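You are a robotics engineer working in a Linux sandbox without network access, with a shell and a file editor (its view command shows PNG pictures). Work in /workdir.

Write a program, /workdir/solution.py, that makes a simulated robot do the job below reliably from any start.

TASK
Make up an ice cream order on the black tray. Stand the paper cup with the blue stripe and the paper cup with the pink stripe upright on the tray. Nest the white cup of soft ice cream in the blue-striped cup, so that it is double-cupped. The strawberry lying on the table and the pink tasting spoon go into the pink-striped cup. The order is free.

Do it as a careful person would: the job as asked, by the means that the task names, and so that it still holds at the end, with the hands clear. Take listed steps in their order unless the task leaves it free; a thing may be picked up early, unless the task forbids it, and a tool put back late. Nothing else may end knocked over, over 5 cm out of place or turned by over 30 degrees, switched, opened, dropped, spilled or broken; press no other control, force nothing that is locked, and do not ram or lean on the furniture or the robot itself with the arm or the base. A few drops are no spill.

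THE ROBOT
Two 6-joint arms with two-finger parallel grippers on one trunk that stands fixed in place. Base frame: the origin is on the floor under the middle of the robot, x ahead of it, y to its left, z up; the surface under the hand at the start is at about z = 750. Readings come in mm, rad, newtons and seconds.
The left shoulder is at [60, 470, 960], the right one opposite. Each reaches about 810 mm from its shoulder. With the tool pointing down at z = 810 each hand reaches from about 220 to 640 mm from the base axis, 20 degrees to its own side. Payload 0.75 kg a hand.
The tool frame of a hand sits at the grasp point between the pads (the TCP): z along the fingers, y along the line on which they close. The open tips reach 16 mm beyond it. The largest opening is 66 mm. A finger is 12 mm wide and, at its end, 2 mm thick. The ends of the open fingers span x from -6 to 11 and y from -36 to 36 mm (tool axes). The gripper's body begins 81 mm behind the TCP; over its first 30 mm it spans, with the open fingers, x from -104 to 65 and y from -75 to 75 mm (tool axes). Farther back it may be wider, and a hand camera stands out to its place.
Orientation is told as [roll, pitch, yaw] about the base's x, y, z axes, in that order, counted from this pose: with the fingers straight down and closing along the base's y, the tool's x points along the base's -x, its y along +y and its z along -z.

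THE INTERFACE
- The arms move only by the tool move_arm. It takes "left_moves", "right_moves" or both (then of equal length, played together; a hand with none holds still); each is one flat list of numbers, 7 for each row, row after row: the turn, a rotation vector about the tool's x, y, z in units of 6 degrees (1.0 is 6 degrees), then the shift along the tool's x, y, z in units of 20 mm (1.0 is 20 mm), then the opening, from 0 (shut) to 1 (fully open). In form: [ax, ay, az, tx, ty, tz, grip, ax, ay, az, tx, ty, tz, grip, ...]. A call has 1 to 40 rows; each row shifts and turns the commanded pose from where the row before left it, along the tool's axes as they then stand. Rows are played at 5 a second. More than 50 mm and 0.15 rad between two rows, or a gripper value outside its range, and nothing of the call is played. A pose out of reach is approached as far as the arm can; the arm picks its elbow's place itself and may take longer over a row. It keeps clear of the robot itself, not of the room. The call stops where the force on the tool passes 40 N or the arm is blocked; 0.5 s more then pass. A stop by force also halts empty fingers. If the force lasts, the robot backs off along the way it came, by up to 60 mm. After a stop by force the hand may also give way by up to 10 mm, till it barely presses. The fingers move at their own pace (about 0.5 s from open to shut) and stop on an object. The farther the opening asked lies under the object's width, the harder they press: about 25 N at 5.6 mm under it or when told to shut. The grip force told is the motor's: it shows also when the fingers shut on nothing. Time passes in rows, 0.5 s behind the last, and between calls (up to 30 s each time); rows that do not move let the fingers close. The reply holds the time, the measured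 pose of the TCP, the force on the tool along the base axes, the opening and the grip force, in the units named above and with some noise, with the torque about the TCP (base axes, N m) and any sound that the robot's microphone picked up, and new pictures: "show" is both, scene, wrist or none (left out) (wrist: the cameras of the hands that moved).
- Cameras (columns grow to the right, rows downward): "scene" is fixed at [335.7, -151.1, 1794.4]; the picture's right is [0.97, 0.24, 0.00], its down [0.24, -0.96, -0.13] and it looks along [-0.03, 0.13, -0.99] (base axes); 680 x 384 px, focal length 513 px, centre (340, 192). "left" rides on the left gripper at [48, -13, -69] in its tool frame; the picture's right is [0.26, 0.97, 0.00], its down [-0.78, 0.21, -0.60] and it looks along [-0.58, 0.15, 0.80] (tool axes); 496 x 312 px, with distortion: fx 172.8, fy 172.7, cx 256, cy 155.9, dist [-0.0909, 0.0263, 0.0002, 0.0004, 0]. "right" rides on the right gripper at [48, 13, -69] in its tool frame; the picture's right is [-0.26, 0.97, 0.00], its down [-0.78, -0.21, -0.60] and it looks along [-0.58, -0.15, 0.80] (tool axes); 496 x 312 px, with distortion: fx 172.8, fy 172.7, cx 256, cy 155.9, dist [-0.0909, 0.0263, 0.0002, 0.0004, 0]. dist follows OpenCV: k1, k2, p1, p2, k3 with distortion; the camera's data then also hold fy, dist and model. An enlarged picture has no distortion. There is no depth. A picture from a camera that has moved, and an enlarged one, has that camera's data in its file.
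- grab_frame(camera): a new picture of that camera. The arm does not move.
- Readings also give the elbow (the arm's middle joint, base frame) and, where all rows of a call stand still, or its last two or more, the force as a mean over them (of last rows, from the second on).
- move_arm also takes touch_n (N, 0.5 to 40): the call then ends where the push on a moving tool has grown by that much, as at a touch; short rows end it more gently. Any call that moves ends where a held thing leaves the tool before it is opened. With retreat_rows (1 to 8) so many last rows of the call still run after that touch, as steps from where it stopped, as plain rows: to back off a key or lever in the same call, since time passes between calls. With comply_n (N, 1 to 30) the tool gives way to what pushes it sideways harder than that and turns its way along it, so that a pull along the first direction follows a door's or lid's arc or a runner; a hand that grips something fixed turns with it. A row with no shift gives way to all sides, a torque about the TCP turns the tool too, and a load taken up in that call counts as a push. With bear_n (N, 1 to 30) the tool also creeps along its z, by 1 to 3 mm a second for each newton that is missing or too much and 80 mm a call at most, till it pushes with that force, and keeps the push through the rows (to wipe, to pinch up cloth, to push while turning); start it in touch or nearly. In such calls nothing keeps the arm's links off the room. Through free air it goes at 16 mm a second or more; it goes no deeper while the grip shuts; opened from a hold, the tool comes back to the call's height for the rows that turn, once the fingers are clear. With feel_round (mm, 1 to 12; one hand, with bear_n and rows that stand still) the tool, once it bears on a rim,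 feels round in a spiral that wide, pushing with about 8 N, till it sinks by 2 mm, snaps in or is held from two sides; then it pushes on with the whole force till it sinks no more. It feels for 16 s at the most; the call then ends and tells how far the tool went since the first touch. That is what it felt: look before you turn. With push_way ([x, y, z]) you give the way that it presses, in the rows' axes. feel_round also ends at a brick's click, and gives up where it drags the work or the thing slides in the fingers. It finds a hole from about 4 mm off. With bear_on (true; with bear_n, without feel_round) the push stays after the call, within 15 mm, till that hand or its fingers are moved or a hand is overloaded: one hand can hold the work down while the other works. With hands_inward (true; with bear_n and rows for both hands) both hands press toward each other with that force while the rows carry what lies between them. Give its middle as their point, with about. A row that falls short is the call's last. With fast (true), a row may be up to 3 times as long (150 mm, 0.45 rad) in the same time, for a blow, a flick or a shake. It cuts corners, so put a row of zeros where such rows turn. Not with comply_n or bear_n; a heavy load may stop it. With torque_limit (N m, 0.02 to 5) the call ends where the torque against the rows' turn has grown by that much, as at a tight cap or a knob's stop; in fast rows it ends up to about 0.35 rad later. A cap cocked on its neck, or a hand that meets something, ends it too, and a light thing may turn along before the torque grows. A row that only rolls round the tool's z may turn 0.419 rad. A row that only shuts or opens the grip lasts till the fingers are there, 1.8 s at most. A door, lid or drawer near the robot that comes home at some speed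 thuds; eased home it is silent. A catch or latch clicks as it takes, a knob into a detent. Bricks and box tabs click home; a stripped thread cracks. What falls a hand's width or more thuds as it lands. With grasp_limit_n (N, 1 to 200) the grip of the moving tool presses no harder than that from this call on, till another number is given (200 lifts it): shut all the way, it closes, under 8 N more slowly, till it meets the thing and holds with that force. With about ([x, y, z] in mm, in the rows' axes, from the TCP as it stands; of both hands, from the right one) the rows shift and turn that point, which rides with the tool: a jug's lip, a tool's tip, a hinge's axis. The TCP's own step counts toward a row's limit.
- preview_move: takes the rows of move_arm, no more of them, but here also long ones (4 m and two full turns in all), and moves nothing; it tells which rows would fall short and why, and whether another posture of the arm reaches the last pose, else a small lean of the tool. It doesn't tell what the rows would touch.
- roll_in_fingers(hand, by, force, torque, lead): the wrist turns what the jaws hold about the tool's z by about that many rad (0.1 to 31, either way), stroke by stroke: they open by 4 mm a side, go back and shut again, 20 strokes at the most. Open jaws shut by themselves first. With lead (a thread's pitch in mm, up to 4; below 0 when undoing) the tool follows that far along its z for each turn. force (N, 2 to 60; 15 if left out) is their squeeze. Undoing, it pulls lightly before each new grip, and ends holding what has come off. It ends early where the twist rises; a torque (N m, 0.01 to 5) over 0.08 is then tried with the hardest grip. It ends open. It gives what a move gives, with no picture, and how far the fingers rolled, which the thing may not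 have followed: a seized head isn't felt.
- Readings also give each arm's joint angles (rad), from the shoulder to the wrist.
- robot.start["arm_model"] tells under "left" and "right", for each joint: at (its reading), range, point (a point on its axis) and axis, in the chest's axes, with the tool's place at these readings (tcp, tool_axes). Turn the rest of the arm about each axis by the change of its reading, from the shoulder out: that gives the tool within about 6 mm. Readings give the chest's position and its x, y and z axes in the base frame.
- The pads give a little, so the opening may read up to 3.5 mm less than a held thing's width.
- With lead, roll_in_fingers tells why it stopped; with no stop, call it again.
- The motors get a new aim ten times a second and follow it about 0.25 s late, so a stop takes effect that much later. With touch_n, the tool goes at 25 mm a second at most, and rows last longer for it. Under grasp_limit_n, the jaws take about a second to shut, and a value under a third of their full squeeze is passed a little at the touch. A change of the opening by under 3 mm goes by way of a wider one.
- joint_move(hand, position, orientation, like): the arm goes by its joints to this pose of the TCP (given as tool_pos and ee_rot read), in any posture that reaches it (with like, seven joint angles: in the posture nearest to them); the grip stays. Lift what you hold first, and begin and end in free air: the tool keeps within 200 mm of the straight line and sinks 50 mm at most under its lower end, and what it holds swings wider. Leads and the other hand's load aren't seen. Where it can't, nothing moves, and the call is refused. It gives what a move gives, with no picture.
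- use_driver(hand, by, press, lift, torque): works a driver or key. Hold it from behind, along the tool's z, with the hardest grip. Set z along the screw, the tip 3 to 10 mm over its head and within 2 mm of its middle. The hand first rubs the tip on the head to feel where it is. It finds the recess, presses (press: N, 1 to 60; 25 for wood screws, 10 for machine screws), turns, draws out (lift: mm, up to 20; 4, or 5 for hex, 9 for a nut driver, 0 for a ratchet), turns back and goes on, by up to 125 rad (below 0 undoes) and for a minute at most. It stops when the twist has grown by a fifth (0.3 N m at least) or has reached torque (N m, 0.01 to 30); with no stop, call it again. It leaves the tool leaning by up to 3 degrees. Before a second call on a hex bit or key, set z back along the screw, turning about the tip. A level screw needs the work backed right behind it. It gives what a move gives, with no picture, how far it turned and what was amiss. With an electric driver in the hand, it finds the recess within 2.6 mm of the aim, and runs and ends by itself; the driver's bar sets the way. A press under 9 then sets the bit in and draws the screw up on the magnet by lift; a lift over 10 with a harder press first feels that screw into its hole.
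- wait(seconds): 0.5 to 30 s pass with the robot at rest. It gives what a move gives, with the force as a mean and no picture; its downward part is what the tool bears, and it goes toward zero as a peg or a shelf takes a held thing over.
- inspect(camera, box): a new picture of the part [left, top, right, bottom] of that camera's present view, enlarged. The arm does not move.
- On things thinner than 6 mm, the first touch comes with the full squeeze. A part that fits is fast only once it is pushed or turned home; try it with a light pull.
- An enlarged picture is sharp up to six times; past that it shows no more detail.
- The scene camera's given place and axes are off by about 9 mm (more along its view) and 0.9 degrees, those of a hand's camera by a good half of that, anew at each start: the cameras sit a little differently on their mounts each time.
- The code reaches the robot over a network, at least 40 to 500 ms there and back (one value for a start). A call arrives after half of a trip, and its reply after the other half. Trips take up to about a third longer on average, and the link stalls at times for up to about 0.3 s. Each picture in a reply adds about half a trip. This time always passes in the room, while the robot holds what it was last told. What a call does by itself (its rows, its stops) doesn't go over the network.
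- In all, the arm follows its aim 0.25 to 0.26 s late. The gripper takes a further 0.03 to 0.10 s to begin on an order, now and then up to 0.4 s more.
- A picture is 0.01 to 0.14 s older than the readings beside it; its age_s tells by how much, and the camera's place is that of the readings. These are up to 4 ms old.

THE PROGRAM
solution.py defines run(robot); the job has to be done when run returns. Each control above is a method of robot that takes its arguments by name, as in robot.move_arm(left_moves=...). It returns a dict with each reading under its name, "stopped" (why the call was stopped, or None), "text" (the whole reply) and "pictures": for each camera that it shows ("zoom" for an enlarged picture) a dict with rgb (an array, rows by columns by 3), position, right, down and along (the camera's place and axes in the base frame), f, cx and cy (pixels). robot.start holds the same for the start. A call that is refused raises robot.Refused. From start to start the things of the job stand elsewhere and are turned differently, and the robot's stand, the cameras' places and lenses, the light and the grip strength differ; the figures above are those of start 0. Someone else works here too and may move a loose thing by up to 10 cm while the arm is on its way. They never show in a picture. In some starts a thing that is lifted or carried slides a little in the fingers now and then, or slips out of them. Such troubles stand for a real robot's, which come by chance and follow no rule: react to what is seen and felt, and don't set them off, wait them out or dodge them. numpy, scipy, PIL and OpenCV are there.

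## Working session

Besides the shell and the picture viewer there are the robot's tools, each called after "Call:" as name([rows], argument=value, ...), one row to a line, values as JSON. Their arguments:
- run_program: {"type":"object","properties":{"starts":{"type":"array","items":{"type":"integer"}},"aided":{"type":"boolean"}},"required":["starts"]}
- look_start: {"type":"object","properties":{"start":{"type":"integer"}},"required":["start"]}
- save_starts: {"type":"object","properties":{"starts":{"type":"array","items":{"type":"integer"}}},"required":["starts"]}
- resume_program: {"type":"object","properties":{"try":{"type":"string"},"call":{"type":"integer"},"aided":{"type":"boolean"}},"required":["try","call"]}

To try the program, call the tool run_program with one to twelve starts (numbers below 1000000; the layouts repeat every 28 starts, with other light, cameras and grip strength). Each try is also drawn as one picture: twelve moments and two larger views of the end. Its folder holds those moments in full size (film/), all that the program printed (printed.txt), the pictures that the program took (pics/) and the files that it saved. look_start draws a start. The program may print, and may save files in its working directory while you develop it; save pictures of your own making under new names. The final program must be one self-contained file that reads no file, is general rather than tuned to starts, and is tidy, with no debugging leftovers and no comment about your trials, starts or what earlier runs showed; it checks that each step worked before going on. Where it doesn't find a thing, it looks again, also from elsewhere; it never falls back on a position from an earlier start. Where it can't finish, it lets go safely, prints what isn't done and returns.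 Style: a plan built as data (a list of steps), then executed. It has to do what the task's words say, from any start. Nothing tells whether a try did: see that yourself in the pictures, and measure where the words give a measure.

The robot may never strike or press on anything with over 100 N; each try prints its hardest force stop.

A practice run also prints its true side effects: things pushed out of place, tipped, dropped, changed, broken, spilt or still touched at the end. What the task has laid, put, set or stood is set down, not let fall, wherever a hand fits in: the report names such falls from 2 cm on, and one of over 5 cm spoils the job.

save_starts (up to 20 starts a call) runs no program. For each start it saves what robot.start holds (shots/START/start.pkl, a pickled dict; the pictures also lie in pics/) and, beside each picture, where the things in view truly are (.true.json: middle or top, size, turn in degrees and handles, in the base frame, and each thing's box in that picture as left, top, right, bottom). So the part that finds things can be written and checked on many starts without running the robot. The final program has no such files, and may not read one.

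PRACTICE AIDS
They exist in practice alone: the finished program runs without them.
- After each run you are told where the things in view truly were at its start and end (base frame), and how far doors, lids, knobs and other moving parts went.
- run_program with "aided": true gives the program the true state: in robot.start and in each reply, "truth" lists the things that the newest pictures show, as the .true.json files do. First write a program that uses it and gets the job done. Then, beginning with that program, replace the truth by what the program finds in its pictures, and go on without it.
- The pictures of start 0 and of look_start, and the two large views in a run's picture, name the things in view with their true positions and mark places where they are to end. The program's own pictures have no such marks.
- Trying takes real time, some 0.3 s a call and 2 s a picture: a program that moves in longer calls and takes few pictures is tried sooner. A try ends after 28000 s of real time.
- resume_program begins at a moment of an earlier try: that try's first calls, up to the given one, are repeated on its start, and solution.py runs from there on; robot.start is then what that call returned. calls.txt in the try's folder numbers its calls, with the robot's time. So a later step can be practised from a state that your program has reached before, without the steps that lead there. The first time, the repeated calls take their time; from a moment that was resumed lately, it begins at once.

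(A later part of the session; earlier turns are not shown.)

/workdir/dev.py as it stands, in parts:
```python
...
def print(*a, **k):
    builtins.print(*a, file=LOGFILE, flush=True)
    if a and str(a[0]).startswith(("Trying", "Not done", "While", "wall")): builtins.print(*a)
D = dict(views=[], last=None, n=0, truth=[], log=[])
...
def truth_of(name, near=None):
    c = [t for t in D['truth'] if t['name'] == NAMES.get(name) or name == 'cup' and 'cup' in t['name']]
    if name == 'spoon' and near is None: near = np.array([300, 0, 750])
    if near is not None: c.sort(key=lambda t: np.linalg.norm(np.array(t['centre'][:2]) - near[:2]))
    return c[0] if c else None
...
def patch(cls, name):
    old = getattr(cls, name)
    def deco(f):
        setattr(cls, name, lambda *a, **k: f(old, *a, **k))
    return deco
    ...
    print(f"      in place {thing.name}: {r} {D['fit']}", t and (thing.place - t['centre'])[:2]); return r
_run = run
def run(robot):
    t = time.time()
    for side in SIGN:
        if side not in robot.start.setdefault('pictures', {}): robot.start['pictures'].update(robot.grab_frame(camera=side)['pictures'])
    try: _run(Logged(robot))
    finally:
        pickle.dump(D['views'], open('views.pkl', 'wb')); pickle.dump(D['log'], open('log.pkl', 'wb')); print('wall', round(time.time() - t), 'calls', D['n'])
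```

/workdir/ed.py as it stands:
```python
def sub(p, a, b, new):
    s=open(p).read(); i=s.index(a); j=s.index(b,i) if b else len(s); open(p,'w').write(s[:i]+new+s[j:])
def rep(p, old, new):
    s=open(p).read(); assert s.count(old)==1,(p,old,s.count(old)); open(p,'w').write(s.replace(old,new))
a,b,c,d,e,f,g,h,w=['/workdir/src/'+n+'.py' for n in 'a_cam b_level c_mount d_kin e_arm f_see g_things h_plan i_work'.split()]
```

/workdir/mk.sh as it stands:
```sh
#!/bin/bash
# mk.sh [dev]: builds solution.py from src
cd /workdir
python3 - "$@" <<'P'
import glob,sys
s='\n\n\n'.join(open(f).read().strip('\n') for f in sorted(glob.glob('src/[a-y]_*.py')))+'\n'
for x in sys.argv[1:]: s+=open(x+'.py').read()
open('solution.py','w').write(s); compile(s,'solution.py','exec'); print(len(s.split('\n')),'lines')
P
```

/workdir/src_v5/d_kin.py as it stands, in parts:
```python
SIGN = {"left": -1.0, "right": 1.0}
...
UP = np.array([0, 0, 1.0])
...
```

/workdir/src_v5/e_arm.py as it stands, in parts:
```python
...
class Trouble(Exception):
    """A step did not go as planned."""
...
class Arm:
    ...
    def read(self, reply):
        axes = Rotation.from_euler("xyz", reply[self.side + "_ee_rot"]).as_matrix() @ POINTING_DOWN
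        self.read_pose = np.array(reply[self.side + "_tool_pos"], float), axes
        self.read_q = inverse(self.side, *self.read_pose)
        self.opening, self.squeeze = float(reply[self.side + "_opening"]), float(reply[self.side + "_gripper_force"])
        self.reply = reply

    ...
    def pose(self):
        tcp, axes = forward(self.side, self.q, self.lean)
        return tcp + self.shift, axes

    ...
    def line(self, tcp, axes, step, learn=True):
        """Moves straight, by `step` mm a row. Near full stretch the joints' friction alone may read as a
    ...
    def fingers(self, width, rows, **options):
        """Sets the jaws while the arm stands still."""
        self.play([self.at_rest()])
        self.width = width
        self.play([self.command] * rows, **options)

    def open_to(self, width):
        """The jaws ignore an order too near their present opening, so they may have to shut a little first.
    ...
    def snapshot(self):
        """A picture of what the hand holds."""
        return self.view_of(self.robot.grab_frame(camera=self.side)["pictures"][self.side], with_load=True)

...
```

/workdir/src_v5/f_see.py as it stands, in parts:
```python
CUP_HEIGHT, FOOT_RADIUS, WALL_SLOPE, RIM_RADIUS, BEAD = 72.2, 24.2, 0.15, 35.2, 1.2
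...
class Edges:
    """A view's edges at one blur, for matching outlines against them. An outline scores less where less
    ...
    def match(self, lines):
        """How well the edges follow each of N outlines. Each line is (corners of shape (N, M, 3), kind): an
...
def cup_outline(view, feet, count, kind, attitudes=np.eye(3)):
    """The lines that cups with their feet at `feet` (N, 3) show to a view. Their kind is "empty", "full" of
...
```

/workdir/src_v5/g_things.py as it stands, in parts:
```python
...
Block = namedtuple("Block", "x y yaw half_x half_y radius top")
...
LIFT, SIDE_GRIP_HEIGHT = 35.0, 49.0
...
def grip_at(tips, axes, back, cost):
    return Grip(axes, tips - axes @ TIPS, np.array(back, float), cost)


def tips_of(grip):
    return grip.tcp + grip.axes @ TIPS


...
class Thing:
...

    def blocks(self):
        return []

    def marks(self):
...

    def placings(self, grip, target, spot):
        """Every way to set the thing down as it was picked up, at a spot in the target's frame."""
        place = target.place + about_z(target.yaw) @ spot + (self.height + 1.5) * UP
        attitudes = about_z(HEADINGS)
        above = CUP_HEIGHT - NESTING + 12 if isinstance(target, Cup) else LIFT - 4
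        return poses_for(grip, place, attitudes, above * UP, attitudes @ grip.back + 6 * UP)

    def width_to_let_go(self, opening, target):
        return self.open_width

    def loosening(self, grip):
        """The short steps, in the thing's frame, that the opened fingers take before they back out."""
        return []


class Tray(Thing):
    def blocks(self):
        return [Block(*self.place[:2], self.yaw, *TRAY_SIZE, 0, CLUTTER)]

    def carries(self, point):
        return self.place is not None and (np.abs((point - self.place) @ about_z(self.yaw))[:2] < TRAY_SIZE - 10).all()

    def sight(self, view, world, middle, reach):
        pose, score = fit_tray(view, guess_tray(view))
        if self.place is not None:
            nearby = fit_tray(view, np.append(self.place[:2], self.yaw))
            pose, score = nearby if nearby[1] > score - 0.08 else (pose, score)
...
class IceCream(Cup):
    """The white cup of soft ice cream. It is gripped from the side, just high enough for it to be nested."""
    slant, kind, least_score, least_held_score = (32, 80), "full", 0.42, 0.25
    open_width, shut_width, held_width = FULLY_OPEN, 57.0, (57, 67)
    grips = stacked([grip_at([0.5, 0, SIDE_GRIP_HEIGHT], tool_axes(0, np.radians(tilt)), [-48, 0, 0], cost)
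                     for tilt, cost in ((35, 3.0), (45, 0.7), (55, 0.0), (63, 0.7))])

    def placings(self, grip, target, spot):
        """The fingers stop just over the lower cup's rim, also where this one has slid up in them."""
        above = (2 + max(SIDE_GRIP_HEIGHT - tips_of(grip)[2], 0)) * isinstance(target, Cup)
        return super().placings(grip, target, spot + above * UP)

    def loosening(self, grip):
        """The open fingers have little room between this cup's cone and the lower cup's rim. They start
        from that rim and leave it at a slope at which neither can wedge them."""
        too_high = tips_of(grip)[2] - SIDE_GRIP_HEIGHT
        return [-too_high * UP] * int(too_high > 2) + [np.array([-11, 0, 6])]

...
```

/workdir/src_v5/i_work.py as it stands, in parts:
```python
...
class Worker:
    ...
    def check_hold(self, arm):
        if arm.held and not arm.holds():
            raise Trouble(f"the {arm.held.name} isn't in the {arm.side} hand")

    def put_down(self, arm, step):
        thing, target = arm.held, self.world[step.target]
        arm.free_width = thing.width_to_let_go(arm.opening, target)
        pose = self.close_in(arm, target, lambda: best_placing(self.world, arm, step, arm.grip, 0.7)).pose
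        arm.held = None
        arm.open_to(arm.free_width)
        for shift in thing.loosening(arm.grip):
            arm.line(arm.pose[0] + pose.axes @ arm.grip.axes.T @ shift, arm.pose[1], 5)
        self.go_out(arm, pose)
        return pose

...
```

Call:
resume_program(try="036_start250", call=192, aided=true)

```text
start 250: the program ran to its end; ended at 443 s after 90 calls; force stops 0; side effects: none; picture: runs/037_start250/film.png
truly, at the start (base frame, mm): blue striped paper cup middle [337.0, -53.0, 786.0], turned -100.0 degrees; serving tray middle [611.0, -50.0, 758.0], turned 0.0 degrees; small white ice cream cup middle [299.0, -246.0, 804.0], turned 62.0 degrees; pink striped paper cup middle [428.0, 241.0, 786.0], turned 75.0 degrees; strawberry middle [659.0, 173.0, 765.0], turned -32.0 degrees; tasting spoon middle [287.0, 114.0, 752.0], turned -102.0 degrees; marker pen middle [500.0, -270.0, 759.0], turned -85.0 degrees; data lead plug middle [578.0, -315.0, 753.0], turned -165.0 degrees
truly, at the end (base frame, mm): blue striped paper cup middle [593.0, -120.0, 790.0], turned -151.0 degrees; serving tray middle [611.0, -50.0, 758.0], turned 0.0 degrees; small white ice cream cup middle [593.0, -120.0, 834.0], turned 164.0 degrees; pink striped paper cup middle [586.0, 29.0, 790.0], turned -10.0 degrees; strawberry middle [584.0, 36.0, 777.0], turned -145.0 degrees; tasting spoon middle [595.0, 40.0, 805.0], turned -86.0 degrees; marker pen middle [500.0, -270.0, 759.0], turned -85.0 degrees; data lead plug middle [578.0, -315.0, 753.0], turned -165.0 degrees; paper cup middle [505.0, 590.0, 786.0], turned -40.0 degrees; data lead plug middle [606.0, -502.0, 753.0], turned -140.0 degrees; paper cup middle [510.0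, 690.0, 786.0], turned -90.0 degrees; grey data lead middle [879.0, -345.0, 752.0]; green striped paper cup middle [615.0, 590.0, 786.0], turned 160.0 degrees; tasting spoon middle [621.0, 453.0, 752.0], turned -89.0 degrees
truly, parts that move: kitchen scale tare button slides from 0 (shut) to 2 (open) mm: -0 at the start, -0 to -0 on the way, -0 at the end; dial turns from 0 (shut) to 355 (open) degrees: 0 at the start, 0 to 0 on the way, 0 at the end
tilt0 56 [0.0 0.0 z0.0 | cup 0 0 z833 t0 b790]
tilt 56 (57) back 0
   -3:[-0.4 -0.7 z-1.8 | cup 0 0 z833 t0 b790]
   -5:[-1.1 -0.6 z-2.0 | cup 0 0 z833 t0 b790]
   -7:[-1.3 -0.7 z-1.7 | cup 0 0 z833 t0 b790]
   -2:[-0.2 -0.3 z-1.1 | cup 0 0 z833 t0 b790]
   0:[0.3 -0.3 z-0.9 | cup 0 0 z834 t0 b790]
   2:[0.7 -0.6 z2.5 | cup 0 0 z834 t0 b790]
   4:[1.2 -0.2 z3.1 | cup 0 0 z834 t0 b790]
   -3:[0.2 -0.6 z-1.5 | cup 0 -1 z834 t0 b790]
tilt 56 (56) back 4
   -3:[4.2 0.4 z-2.0 | cup 0 -1 z834 t0 b790]
   -5:[4.6 -0.4 z-2.4 | cup 0 -1 z834 t0 b790]
   -7:[4.2 -1.0 z-2.6 | cup -1 -2 z834 t1 b790]
   -2:[4.3 -1.3 z-2.7 | cup -1 -2 z835 t1 b790]
   0:[4.2 -1.5 z2.7 | cup -1 -1 z834 t0 b790]
   2:[3.8 -1.6 z3.9 | cup -1 -1 z834 t0 b790]
   4:[3.5 -1.3 z5.6 | cup -1 -1 z834 t0 b790]
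   6:[3.9 -0.6 z6.7 | cup -1 -0 z834 t0 b790]
   8:[4.5 -0.3 z7.7 | cup 0 0 z834 t1 b790]
   -3:[4.1 1.4 z-2.3 | cup -0 1 z834 t0 b790]
tilt 64 (64) back 2
   -3:[2.2 0.8 z-2.4 | cup -2 -0 z835 t1 b790]
   -5:[1.4 -0.2 z-4.7 | cup -6 1 z834 t0 b790]
   -7:[1.9 0.5 z-9.7 | cup -6 1 z834 t0 b790]
   -2:[1.8 0.0 z-1.9 | cup -6 1 z834 t0 b790]
   0:[1.6 -0.5 z-0.6 | cup -6 1 z834 t0 b790]
   2:[2.3 0.5 z1.8 | cup -6 1 z834 t0 b790]
   4:[2.7 0.9 z3.6 | cup -6 1 z834 t0 b790]
   6:[2.6 1.0 z4.2 | cup -6 1 z834 t0 b790]
   8:[1.8 0.2 z7.3 | cup -6 1 z834 t0 b790]
   -3:[2.8 1.4 z-6.4 | cup -6 1 z834 t0 b790]
tilt 64 (64) back 5
   -3:[5.4 2.4 z-4.7 | cup -6 1 z834 t0 b790]
   0:[5.4 0.4 z-1.8 | cup -6 1 z834 t0 b790]
   3:[5.0 -0.6 z3.2 | cup -6 1 z834 t0 b790]
   6:[5.0 -0.9 z6.2 | cup -6 1 z834 t0 b790]
   8:[4.8 -1.0 z8.2 | cup -6 -0 z834 t0 b790]
   10:[4.8 -1.1 z10.2 | cup -7 -0 z834 t0 b790]
   -3:[5.3 1.0 z-7.8 | cup -7 -0 z834 t0 b790]
tilt 71 (71) back 2
   -3:[3.7 2.3 z-10.3 | cup -7 2 z835 t1 b790]
   -5:[3.1 0.2 z-8.8 | cup -7 -0 z834 t0 b790]
   -7:[2.4 -0.8 z-7.1 | cup -7 -0 z835 t1 b790]
   0:[3.9 2.0 z-2.0 | cup -7 -0 z834 t0 b790]
   3:[3.2 0.8 z1.7 | cup -7 -0 z834 t0 b790]
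   6:[2.6 -0.2 z5.7 | cup -7 -0 z834 t0 b790]
   8:[2.2 -1.2 z8.4 | cup -7 -0 z835 t1 b790]
   10:[2.3 0.5 z9.0 | cup -7 -0 z834 t0 b790]
   -3:[2.4 1.6 z-7.0 | cup -7 -0 z834 t0 b790]
```

```bash
cd /workdir; for r in runs/02[0-5]_* runs/03[56]_*; do f=$r/log.txt; [ -f $f ] || f=$r/printed.txt; awk -v r=$(basename $r) '/^STEP/{s=$3" "$4} /left the tool/{print r, s, "LEFT", $3, $8} /holds white cup/{ if ($0 !~ /turn [0-3] /) print r, $0 }' $f; done | cut -c1-230
```

```text
020_start143 pink cup LEFT 85 6
020_start143 pink cup LEFT 90 5
020_start143 blue cup LEFT 156 6
020_start143 blue cup LEFT 161 6
020_start144 blue cup LEFT 109 6
020_start144 blue cup LEFT 114 7
020_start144 blue cup LEFT 141 6
020_start144 blue cup LEFT 146 5
020_start146 pink cup LEFT 76 4
020_start146 blue cup LEFT 99 6
020_start146 blue cup LEFT 104 6
020_start147 pink cup LEFT 88 6
020_start147 pink cup LEFT 93 7
020_start147 pink cup LEFT 94 the
020_start147 pink cup LEFT 120 6
020_start147 pink cup LEFT 125 7
020_start147 pink cup LEFT 126 the
020_start147 pink cup LEFT 127 the
020_start147 pink cup LEFT 128 the
020_start147 pink cup LEFT 159 8
020_start147 pink cup LEFT 164 8
020_start147 blue cup LEFT 192 6
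020_start147 blue cup LEFT 197 4
020_start147 blue cup LEFT 198 the
020_start147 blue cup LEFT 245 5
020_start147 blue cup LEFT 250 6
020_start147 blue cup LEFT 251 the
020_start148 spoon -> LEFT 27 the
020_start148 pink cup LEFT 111 4
020_start148 pink cup LEFT 112 the
020_start149 pink cup LEFT 22 8
020_start150 blue cup LEFT 148 8
020_start150 blue cup LEFT 153 7
020_start150 pink cup LEFT 252 14
020_start152 pink cup LEFT 95 6
020_start152 pink cup LEFT 96 the
020_start152 pink cup LEFT 101 6
020_start152 pink cup LEFT 134 6
020_start152 pink cup LEFT 135 the
020_start152 pink cup LEFT 149 1
020_start152 blue cup LEFT 174 6
020_start152 blue cup LEFT 175 the
020_start152 blue cup LEFT 180 6
020_start152 blue cup LEFT 181 the
020_start152 blue cup LEFT 210 6
020_start152 blue cup LEFT 211 the
020_start152 blue cup LEFT 216 6
020_start153 pink cup LEFT 123 8
020_start153 pink cup LEFT 124 the
020_start153 pink cup LEFT 129 7
020_start153 pink cup LEFT 151 7
020_start153 pink cup LEFT 152 the
020_start153 pink cup LEFT 157 5
020_start153 pink cup LEFT 158 the
020_start153 pink cup LEFT 159 the
020_start153 pink cup LEFT 160 the
020_start153 blue cup LEFT 190 8
020_start153 blue cup LEFT 191 the
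020_start153 blue cup LEFT 192 the
020_start153 blue cup LEFT 197 6
020_start154 pink cup LEFT 88 7
020_start154 pink cup LEFT 93 6
020_start154 pink cup LEFT 95 1
020_start154 blue cup LEFT 122 4
024_start168 spoon -> LEFT 33 9
024_start168   [58 c202] holds white cup: True s0.46 d[-5.7  0.5 -3.5] r[1. 7.] refit [-1.6  0.2  2.7] turn 7 op 64.9 sq 9.7 tcp [ 289.8 -250.8  842.1] model-true [ 0.6 -5.1  4.7] tilt 15 vs 7
024_start168   [61 c209] holds white cup: True s0.41 d[-10.2  -0.2   1.9] r[-0. 13.] refit [-3.2  0.2 -3.4] turn 13 op 63.7 sq 9.6 tcp [ 469.  -138.2  899.7] model-true [ 2.4 -4.9  1.9] tilt 14 vs 13
024_start183 pink cup LEFT 88 4
024_start184   [44 c145] holds white cup: True s0.55 d[-1.1 -0.5 -0.7] r[-1.  6.] refit [-5.3 -0.1 -0.4] turn 6 op 62.9 sq 9.9 tcp [419.2 -28.7 897.4] model-true [ 6.7  9.4 -0.3] tilt 0 vs 6
025_start202   [42 c134] holds white cup: True s0.38 d[-5.4 -1.9  3.6] r[-1.  4.] refit [ 1.5  0.5 -3.9] turn 4 op 63.2 sq 10.2 tcp [ 362.4 -228.8  842.1] model-true [-1.5  7.7  4. ] tilt 1 vs 4
025_start207 spoon -> LEFT 29 3
035_start225   [16 c49] holds white cup: True s0.28 d[ 4.5 -3.4  4.8] r[-3. -4.] refit [-0.1  0.4 -3.6] turn 5 op 61.9 sq 9.9 tcp [ 341.7 -239.6  843.4] model-true [-4.8 -7.2  5.3] tilt 0 vs 5
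035_start225   [183 c585] holds white cup: True s0.32 d[ 1.  -4.   6.9] r[-4. -1.] refit [ 0.2 -0.  -6.5] turn 4 op 60.8 sq 10.2 tcp [ 441.8 -286.1  843.9] model-true [ -8.4 -11.7   6.1] tilt 0 vs 5
036_start245   [51 c166] holds white cup: True s0.54 d[-2.6 -1.2  3. ] r[-4.  1.] refit [ 1.7 -2.4 -3.2] turn 4 op 61.7 sq 10.2 tcp [468.1 -32.3 901.1] model-true [7.7 3.1 0.9] tilt 1 vs 4
036_start246   [41 c143] holds white cup: True s0.29 d[ 5.5 -0.4  4.3] r[-0. -5.] refit [-0.7  0.1 -3. ] turn 5 op 62.3 sq 9.9 tcp [416.8 -87.5 845.9] model-true [  1.9 -12.7   3.3] tilt 0 vs 5
036_start246   [44 c149] holds white cup: True s0.44 d[-5.6  0.1 -2.4] r[1. 5.] refit [0.9 0.5 1.6] turn 5 op 62.3 sq 9.9 tcp [537.   68.5 903. ] model-true [  1.2 -10.8   0. ] tilt 4 vs 4
036_start250 pink cup LEFT 89 14
```

```bash
cd /workdir; for r in runs/03[56]_*; do awk -v r=$(basename $r) '/^STEP/{s=($0 ~ /white cup -> blue/)} s&&/holds white cup/{h=$0} s&&/fingers 57/{p=$5" "$7" t"$(NF-2)} s&&/fingers 66/&&h{sub(/.*True/,"",h); sub(/refit.*model-true/,"m-t",h); print r, p, h, "| z", $11,$12, "sq",$7; h=""}' $r/log.txt; done | cut -c1-200; grep -h "white cup: found.* in blue" runs/036*/log.txt | sed 's/.*true//' | awk '{print $3,$5}' | sort | uniq -c
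```

```text
035_start225 61.9 9.4 t54  s0.45 d[-0.7 -0.7 -1.6] r[-1.  5.] m-t [-3.  -3.7  4.8] tilt 5 vs 0 | z 844.2] tilt sq 0.7
035_start225 60.8 9.9 t54  s0.48 d[ 0.6  0.7 -0.8] r[2. 0.] m-t [-5.4 -5.2  6.5] tilt 5 vs 0 | z 842.9] tilt sq 0.2
035_start233 61.9 10.7 t55  s0.60 d[2.6 0.3 0.4] r[0. 0.] m-t [-7.   3.7  0.1] tilt 1 vs 1 | z 842.3] tilt sq 0.1
035_start234 62.2 11.3 t55  s0.47 d[0.4 0.1 1. ] r[ 0. -0.] m-t [-2.  -5.1  0.3] tilt 0 vs 1 | z 842.4] tilt sq 0.1
035_start235 62.7 10.7 t55  s0.59 d[ 0.8 -0.9  0.4] r[-1.  0.] m-t [0.6 0.2 0.2] tilt 0 vs 0 | z -110.6 842.4] sq 0.1
035_start236 62.9 9.4 t55  s0.41 d[-2.4  0.   1.4] r[0. 4.] m-t [-6.3  2.6  0.6] tilt 0 vs 0 | z -101.6 842.6] sq 0.1
035_start237 62.4 11.3 t54  s0.44 d[-0.1  0.2  0. ] r[-0. -0.] m-t [11.8  2.   1. ] tilt 2 vs 0 | z -158.3 840.7] sq 0.4
035_start238 62.8 11.4 t55  s0.67 d[-0.9 -0.5 -0.3] r[-1.  2.] m-t [ 1.7 -7.8  1.9] tilt 1 vs 1 | z 842.4] tilt sq 0.0
035_start239 62.8 9.7 t55  s0.57 d[ 0.6 -0.5 -0.7] r[-1.  2.] m-t [-1.5 -1.4  0.4] tilt 0 vs 0 | z -133.4 840.9] sq 0.1
035_start240 62.5 10.0 t55  s0.62 d[ 0.7 -0.4  0.2] r[-0.  3.] m-t [-13.2   4.1   0.4] tilt 0 vs 1 | z 842.1] tilt sq 0.1
035_start241 61.6 9.7 t55  s0.65 d[ 2.4 -0.1  1.6] r[0. 1.] m-t [-0.2 -3.2 -0.8] tilt 1 vs 0 | z 842.2] tilt sq 0.0
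035_start242 62.5 9.6 t55  s0.59 d[-0.  -0.1 -0.2] r[1. 2.] m-t [-3.8 -2.9  0.7] tilt 0 vs 0 | z 842. ] sq 0.1
035_start243 62.0 10.8 t55  s0.59 d[-0.1 -0.6 -1.1] r[-1.  3.] m-t [-0.1 -1.1  2.2] tilt 3 vs 0 | z -239.3 842. sq 0.2
036_start225 62.0 10.0 t55  s0.58 d[-1.2 -0.1  0.9] r[-0.  3.] m-t [-5.9 -7.3 -1. ] tilt 1 vs 0 | z 844.3] tilt sq 0.0
036_start241 61.9 9.7 t54  s0.59 d[2.  0.1 1.4] r[ 1. -0.] m-t [ 0.8 -3.7 -1.2] tilt 0 vs 1 | z 843.4] tilt sq 0.0
036_start244 62.3 9.7 t54  s0.59 d[0.7 0.1 0.8] r[1. 1.] m-t [-3.4  2.3 -1.3] tilt 1 vs 0 | z 844.3] tilt sq 0.0
036_start245 62.1 11.4 t55  s0.52 d[-0.1  1.3 -0.1] r[3. 0.] m-t [7.6 3.6 1.2] tilt 2 vs 1 | z 842.2] tilt sq 0.0
036_start246 62.3 9.5 t55  s0.42 d[-0.8  0.3 -0.7] r[-0.  3.] m-t [  0.9 -11.3   0.7] tilt 1 vs 1 | z 843.9] tilt sq 0.1
036_start247 62.2 10.5 t55  s0.36 d[ 1.   0.  -1.7] r[ 0. -0.] m-t [-1.8 -5.   3.5] tilt 3 vs 0 | z 843.8] tilt sq 0.1
036_start248 62.8 10.1 t55  s0.43 d[-1.7 -0.3 -0.8] r[-1.  5.] m-t [-2.   9.5  1.2] tilt 0 vs 0 | z -162.7 843.9] sq 0.0
036_start249 62.0 11.5 t55  s0.63 d[ 2.  -0.8  0.7] r[-0. -0.] m-t [ 5.4 -8.1  0.8] tilt 1 vs 0 | z -130. 843.4] sq 0.0
036_start250 61.9 10.4 t56  s0.49 d[ 0.4 -0.3 -1.2] r[1. 1.] m-t [-0.1 -0.4  1.3] tilt 0 vs 0 | z -116.2 842.9] sq 0.1
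036_start251 62.6 10.9 t55  s0.61 d[-0.2 -0.3 -0.9] r[0. 2.] m-t [6.4 2.5 1.9] tilt 3 vs 0 | z 844.5] tilt sq 0.0
036_start252 62.0 9.7 t55  s0.54 d[ 1.8 -0.7  1.9] r[-1. -0.] m-t [-2.4 -4.9  0.3] tilt 0 vs 0 | z -134.7 842.8] sq 0.0
036_start254 62.0 11.2 t54  s0.54 d[-0.3 -0.7 -0.8] r[-1.  2.] m-t [  6.1 -11.4   2.6] tilt 3 vs 1 | z 843.1] tilt sq 0.0
      2 832.0] 0
      6 833.0] 0
     14 834.0] 0
```

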